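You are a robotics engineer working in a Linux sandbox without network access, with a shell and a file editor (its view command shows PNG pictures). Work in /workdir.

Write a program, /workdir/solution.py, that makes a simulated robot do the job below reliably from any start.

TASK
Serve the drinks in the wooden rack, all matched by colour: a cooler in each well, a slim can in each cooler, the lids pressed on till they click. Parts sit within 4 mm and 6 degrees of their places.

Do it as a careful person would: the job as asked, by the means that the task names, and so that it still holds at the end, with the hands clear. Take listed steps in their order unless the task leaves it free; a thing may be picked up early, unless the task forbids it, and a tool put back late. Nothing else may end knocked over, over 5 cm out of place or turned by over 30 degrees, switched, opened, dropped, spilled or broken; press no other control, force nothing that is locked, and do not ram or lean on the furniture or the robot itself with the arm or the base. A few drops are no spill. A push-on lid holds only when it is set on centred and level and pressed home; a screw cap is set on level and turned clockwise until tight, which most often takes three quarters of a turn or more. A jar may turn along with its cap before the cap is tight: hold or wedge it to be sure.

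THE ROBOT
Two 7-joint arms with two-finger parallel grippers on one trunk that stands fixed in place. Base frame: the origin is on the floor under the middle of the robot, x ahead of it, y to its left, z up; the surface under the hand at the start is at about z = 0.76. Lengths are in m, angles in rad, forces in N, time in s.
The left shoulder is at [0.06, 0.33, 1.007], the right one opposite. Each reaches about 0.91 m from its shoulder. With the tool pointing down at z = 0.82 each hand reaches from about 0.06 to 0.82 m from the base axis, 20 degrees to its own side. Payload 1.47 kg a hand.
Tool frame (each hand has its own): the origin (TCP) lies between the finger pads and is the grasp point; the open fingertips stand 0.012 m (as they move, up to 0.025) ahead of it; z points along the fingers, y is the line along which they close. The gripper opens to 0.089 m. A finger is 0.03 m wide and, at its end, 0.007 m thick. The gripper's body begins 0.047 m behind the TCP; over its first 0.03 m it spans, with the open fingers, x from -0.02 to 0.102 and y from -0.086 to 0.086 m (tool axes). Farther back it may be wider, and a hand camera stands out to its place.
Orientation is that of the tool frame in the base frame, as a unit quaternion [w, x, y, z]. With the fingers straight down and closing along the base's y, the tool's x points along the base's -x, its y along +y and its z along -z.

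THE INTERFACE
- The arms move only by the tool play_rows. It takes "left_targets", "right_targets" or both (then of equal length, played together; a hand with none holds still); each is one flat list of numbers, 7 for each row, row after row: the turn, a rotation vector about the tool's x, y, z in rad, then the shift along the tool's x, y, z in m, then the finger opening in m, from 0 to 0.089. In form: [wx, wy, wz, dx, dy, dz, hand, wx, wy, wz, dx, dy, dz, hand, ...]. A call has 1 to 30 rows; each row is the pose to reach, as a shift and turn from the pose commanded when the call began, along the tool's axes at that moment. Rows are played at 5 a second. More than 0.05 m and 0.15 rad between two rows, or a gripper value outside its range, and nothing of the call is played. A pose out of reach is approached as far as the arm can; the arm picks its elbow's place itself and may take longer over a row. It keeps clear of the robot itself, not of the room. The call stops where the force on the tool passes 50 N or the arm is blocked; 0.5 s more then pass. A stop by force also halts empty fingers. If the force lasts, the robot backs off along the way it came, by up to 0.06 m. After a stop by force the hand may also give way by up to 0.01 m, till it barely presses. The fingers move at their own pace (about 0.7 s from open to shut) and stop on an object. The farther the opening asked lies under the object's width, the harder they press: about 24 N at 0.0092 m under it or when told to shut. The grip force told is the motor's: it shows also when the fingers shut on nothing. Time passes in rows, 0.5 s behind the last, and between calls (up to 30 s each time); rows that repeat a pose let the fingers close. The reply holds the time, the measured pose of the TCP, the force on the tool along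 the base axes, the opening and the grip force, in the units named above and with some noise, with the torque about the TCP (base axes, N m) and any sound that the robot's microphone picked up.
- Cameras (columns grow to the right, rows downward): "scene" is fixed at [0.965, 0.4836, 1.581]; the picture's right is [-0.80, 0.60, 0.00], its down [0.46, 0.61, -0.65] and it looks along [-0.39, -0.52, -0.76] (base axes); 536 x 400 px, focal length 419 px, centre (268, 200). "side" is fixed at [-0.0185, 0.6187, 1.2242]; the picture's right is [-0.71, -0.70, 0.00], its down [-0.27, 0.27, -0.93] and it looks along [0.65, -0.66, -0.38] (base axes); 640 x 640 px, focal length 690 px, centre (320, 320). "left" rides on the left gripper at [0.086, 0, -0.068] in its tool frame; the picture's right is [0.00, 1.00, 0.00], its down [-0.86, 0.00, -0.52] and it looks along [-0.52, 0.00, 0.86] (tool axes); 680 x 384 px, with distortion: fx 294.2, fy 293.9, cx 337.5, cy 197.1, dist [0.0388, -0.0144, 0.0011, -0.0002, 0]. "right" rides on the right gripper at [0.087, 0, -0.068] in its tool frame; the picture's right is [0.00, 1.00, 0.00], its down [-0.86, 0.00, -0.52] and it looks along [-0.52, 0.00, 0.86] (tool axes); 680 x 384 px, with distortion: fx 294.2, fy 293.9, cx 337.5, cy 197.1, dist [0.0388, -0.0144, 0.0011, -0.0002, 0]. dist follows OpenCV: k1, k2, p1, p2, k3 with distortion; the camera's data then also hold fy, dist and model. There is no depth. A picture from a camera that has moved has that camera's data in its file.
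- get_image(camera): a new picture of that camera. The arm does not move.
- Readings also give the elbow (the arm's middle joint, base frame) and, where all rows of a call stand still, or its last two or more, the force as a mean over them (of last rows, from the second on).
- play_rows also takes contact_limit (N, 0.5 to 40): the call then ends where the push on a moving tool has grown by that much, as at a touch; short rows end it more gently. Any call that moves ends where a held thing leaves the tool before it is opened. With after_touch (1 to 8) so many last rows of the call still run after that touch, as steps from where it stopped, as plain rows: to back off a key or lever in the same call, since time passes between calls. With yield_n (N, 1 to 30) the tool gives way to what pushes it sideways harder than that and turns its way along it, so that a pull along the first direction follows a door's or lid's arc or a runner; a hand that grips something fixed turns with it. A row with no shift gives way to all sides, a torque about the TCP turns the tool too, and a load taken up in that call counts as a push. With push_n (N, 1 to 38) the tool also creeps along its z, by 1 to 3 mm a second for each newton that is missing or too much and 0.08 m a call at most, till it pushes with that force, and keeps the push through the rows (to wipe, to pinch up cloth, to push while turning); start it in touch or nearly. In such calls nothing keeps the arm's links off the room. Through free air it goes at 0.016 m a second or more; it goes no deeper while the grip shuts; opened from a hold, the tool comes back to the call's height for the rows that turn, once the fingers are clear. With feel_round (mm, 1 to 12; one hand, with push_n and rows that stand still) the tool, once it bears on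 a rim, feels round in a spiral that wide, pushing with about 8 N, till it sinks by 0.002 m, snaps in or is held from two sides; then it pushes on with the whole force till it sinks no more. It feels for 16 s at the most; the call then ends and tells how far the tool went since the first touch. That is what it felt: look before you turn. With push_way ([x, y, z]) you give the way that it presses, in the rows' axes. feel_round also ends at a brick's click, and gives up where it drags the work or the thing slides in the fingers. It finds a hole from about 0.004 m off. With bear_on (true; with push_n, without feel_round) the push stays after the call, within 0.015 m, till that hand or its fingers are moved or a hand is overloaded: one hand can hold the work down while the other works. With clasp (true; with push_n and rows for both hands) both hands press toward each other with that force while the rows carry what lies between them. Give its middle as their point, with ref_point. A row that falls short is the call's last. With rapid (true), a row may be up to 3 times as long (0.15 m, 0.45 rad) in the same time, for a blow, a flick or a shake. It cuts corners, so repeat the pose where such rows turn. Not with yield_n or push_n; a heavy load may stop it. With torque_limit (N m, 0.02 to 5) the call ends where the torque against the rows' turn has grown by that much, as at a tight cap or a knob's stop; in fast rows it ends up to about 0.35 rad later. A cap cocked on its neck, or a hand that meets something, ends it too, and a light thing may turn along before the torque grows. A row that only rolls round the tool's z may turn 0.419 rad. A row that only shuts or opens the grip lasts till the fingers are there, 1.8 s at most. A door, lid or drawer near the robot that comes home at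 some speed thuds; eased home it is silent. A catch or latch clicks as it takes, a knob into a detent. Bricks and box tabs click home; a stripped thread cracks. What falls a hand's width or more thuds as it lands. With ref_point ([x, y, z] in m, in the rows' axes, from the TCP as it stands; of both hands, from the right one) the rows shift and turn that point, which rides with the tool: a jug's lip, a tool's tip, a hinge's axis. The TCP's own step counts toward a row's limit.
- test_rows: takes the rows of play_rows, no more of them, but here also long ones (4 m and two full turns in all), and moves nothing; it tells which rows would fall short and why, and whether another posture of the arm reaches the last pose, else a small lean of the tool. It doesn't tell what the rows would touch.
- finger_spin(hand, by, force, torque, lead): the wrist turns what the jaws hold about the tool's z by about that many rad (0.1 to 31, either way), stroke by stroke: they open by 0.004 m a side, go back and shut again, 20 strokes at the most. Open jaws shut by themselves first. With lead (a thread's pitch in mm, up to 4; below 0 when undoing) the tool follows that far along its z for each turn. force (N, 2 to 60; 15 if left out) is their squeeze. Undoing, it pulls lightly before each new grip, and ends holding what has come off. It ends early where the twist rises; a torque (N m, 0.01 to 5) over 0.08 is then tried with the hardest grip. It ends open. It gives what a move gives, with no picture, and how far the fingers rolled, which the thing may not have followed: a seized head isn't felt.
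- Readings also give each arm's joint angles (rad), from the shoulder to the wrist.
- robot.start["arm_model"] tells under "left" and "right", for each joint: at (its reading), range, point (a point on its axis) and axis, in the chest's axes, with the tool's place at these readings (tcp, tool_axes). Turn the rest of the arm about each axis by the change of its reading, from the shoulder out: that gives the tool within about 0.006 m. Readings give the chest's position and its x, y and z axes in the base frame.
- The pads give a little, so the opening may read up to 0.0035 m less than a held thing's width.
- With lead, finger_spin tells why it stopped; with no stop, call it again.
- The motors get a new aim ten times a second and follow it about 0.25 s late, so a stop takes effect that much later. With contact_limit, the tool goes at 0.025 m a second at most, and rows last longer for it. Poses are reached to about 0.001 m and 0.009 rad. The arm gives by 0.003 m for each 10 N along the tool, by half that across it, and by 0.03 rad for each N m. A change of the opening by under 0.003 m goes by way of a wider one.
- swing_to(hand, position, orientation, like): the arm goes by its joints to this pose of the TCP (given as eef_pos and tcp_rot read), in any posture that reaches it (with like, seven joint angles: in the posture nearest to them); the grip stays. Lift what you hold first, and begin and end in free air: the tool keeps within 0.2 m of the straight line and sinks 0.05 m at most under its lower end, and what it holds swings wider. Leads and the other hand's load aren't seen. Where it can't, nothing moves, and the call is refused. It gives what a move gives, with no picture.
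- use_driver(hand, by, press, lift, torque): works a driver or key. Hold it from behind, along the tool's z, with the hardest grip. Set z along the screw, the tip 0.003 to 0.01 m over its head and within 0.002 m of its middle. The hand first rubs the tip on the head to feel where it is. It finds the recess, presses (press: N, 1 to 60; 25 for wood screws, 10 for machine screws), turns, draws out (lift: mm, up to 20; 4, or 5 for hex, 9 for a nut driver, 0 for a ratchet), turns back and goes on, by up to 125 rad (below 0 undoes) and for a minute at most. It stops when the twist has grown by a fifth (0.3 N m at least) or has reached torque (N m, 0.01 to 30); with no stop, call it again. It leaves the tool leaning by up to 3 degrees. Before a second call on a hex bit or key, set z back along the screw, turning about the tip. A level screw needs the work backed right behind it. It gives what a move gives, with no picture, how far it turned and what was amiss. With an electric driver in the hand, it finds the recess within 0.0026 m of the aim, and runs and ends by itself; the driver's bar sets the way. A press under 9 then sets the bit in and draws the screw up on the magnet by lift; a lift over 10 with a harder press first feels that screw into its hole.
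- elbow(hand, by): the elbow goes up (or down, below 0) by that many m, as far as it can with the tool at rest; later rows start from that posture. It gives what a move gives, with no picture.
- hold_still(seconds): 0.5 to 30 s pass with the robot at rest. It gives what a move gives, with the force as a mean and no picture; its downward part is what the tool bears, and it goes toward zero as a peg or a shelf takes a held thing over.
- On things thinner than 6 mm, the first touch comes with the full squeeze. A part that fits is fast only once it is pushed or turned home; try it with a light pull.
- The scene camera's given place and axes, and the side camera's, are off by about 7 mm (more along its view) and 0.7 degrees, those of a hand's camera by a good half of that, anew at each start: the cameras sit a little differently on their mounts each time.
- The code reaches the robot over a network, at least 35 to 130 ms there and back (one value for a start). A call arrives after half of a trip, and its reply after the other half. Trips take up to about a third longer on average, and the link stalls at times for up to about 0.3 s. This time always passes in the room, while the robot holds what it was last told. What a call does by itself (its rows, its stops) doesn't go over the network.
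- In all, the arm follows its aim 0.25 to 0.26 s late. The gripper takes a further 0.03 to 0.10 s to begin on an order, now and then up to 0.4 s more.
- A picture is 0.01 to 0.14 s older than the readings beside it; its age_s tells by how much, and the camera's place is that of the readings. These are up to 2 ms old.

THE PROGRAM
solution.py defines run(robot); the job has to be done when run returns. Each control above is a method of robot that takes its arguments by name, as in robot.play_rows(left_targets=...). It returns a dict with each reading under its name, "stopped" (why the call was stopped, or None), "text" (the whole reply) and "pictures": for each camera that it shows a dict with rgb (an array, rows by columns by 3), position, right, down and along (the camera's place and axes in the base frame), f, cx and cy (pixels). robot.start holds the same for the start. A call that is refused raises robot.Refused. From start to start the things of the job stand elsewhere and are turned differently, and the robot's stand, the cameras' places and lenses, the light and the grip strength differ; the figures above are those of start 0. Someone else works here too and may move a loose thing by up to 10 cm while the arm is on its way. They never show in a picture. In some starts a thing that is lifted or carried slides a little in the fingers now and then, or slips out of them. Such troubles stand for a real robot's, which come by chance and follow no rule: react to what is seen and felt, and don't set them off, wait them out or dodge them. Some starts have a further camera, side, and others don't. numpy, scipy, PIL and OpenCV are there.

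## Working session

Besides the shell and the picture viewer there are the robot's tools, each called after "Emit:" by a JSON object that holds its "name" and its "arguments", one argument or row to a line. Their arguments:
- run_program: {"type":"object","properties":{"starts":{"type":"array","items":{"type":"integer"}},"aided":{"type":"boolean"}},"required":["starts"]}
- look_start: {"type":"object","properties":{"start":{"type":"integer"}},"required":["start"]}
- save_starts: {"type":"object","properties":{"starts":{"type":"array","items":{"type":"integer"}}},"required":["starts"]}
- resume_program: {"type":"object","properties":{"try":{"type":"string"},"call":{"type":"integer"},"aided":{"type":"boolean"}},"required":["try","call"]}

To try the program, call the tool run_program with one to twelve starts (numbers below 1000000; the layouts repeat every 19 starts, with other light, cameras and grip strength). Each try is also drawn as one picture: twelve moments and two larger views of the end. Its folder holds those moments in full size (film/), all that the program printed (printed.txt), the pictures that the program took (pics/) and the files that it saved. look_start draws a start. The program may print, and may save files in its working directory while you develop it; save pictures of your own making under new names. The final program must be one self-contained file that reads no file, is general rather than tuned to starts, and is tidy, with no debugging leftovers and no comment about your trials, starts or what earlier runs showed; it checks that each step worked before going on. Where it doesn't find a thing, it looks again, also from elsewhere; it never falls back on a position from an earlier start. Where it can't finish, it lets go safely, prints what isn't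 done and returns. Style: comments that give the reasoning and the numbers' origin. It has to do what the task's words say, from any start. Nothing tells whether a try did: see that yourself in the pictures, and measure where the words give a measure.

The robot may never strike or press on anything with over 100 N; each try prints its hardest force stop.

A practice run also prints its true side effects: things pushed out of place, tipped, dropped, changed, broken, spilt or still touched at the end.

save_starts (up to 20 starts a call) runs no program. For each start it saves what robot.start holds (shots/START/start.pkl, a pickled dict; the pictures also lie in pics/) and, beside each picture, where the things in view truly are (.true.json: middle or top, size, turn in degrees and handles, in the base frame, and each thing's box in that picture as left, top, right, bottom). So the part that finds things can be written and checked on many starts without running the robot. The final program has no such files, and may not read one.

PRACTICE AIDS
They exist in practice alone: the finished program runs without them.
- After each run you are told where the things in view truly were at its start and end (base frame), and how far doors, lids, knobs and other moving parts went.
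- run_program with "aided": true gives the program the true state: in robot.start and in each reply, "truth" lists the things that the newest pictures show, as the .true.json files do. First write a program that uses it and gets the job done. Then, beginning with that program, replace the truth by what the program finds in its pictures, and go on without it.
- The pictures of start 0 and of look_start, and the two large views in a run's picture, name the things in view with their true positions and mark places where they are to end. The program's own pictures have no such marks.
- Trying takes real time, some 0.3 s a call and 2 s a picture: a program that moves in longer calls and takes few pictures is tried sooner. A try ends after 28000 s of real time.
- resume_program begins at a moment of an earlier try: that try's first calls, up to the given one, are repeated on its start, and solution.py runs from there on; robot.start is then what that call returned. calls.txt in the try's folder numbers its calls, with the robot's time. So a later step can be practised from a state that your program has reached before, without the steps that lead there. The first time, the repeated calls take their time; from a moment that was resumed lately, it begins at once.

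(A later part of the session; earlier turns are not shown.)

Emit:
{"name": "resume_program", "arguments": {
  "try": "039_start414",
  "call": 208,
  "aided": true
}}

```text
start 414: the program ran to its end; ended at 438 s after 1 calls; force stops 0; side effects: drinks red lid is still touched; picture: runs/049_start414/film.png
truly, at the start (base frame, m): drinks rack middle [0.745, -0.13, 0.777], turned -90.0 degrees; red can cooler middle [0.563, 0.278, 0.809], turned 117.0 degrees; slim red can middle [0.655, 0.025, 0.832], turned -110.0 degrees; yellow can cooler middle [0.747, 0.115, 0.809], turned -90.0 degrees; slim yellow can middle [0.578, 0.141, 0.832], turned -171.0 degrees; green can cooler middle [0.655, 0.205, 0.809], turned -90.0 degrees; slim green can middle [0.562, 0.043, 0.832], turned 18.0 degrees; blue can cooler middle [0.747, 0.025, 0.809], turned -90.0 degrees; slim blue can middle [0.655, 0.115, 0.832], turned -68.0 degrees; red can lid middle [0.747, 0.205, 0.773], turned -90.0 degrees; yellow can lid middle [0.747, 0.295, 0.773], turned -90.0 degrees; green can lid middle [0.541, 0.43, 0.768], turned 113.0 degrees; blue can lid middle [0.655, 0.295, 0.773], turned -90.0 degrees; salt shaker middle [0.59, -0.21, 0.804], turned -90.0 degrees; tumbler middle [0.61, -0.35, 0.806], turned -90.0 degrees; cereal bowl middle [0.65, -0.49, 0.794], turned -90.0 degrees
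truly, at the end (base frame, m): drinks rack middle [0.745, -0.13, 0.777], turned -90.0 degrees; red can cooler middle [0.698, -0.081, 0.818], turned 113.0 degrees; slim red can middle [0.698, -0.081, 0.846], turned -108.0 degrees; yellow can cooler middle [0.696, -0.179, 0.818], turned -89.0 degrees; slim yellow can middle [0.695, -0.179, 0.846], turned 160.0 degrees; green can cooler middle [0.792, -0.083, 0.818], turned -79.0 degrees; slim green can middle [0.792, -0.083, 0.846], turned 23.0 degrees; blue can cooler middle [0.794, -0.178, 0.818], turned -121.0 degrees; slim blue can middle [0.794, -0.177, 0.846], turned -66.0 degrees; red can lid middle [0.697, -0.083, 0.921], turned -119.0 degrees; yellow can lid middle [0.747, 0.295, 0.773], turned -90.0 degrees; green can lid middle [0.541, 0.43, 0.768], turned 113.0 degrees; blue can lid middle [0.655, 0.295, 0.773], turned -90.0 degrees; salt shaker middle [0.59, -0.21, 0.804], turned -90.0 degrees; serving tray middle [0.655, 0.16, 0.764], turned -90.0 degrees; tumbler middle [0.61, -0.35, 0.806], turned -90.0 degrees
truly, parts that move: orange can ring pull turns from 0 (shut) to 100 (open) degrees: -0 at the start, -0 to -0 on the way, -0 at the end; cassette slot flap turns from 0 (shut) to 90 (open) degrees: -0 at the start, -0 to -0 on the way, -0 at the end; key lock switch slides from 0 (shut) to 7 (open) mm: 0 at the start, 0 to 0 on the way, 0 at the end; television power button slides from 0 (shut) to 3 (open) mm: -0 at the start, -0 to -0 on the way, -0 at the end
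time_s: 437.9
left_eef_pos: [0.6964, -0.0828, 0.9481]
left_tcp_rot: [0.066, 0.92, -0.337, 0.189]
left_force: [-0.3, 0.3, 0.7]
left_moment: [0.08, 0.0, -0.06]
left_grip_width: 0.0549
left_finger_force: 27.4
left_joint angles: [0.805, 0.817, -0.414, 1.096, 0.442, 0.899, -0.34]
left_elbow: [0.2483, 0.1681, 1.1719]
left joints allow a turn about the tool's z of: [2.967, -3.491]
stopped in row 10 (left hand): the force on the tool changed by as much as was asked; the commanded pose now lies on the row's line, as far along as the tool got
{'name': 'red can cooler', 'centre': [0.698, -0.081, 0.818], 'size': [0.061, 0.061, 0.088], 'yaw': 113.0, 'tilt': 0, 'foot_top_z': [0.774, 0.862]}
{'name': 'slim red can', 'centre': [0.698, -0.081, 0.846], 'size': [0.053, 0.053, 0.134], 'yaw': -108.0, 'tilt': 0, 'foot_top_z': [0.779, 0.913]}
{'name': 'red can lid', 'centre': [0.697, -0.083, 0.921], 'size': [0.056, 0.056, 0.016], 'yaw': -119.0, 'tilt': 1, 'foot_top_z': [0.912, 0.929]}
```

```bash
cd /workdir; cp dev/final_048.py solution.py
```

```text
(no output)
```

View /workdir/runs/048_start517/film.png

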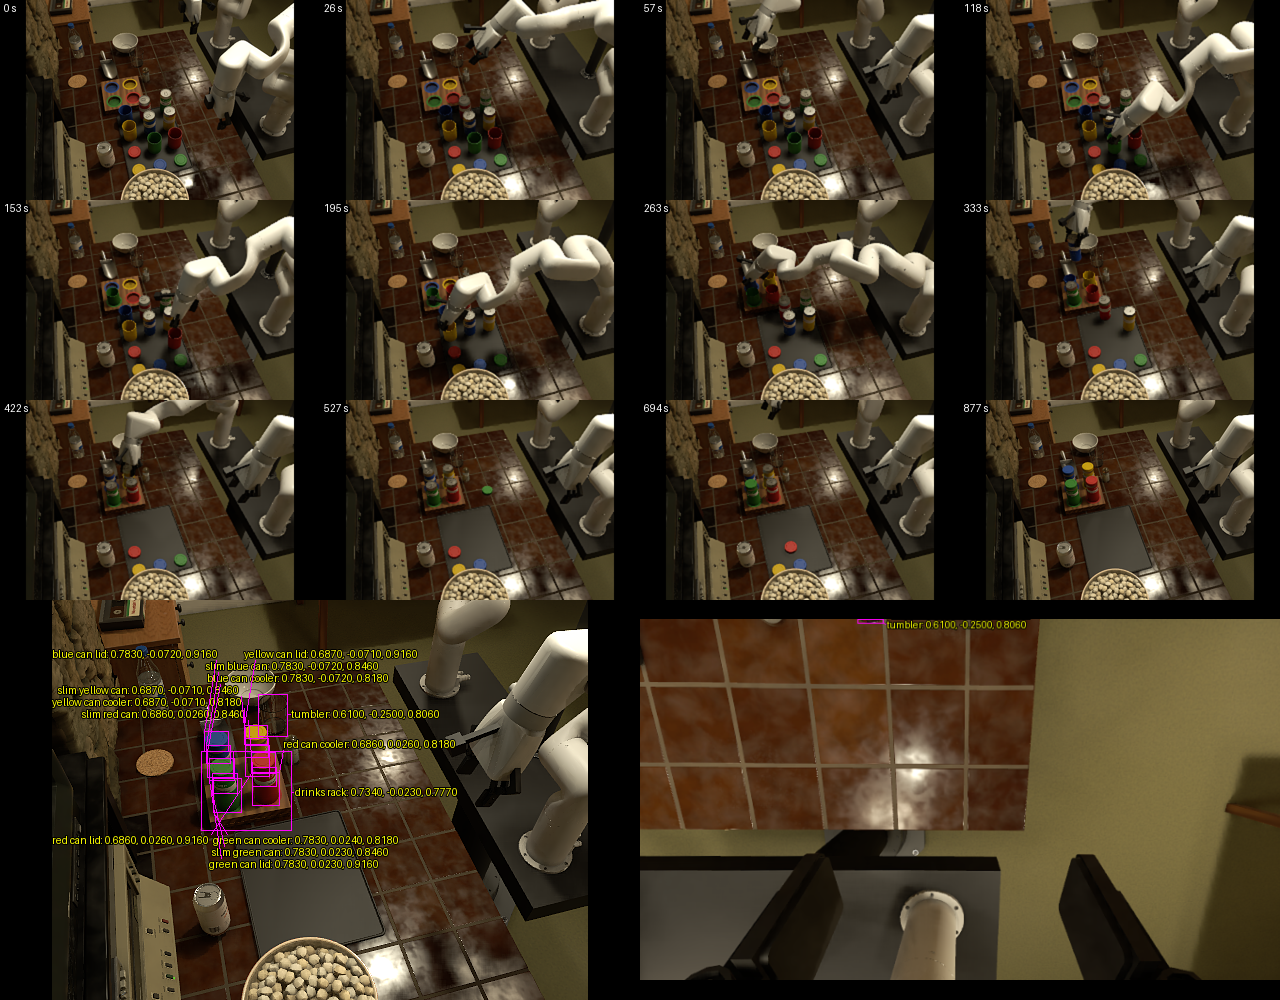

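```bash
cd /workdir; cmp solution.py dev/final_048.py && cmp solution.py runs/048_start530/solution.py && echo "solution.py is the version that was run"; grep -nE "say\(|TRUE|SPY|truth|DEV|open\(|pickle|imread|np\.load|sleep" solution.py; grep -niE "#.*\b(trial|start [0-9]|run [0-9]|earlier run|tried|layout)" solution.py; awk 'length>110' solution.py | wc -l; wc -l solution.py; cat runs/048_start5*/printed.txt | sort | uniq -c
```

```text
solution.py is the version that was run
0
1512 solution.py
     12 All four drinks are served.
      1 Looking again: the green cooler does not show where it should be.
      1 Looking again: the green lid does not show where it should be.
      3 Looking again: the left hand was at the end of its reach.
      1 Looking again: the red cooler does not show where it should be.
      1 Looking again: the red lid does not show where it should be.
      1 Looking again: the yellow cooler does not show where it should be.
```

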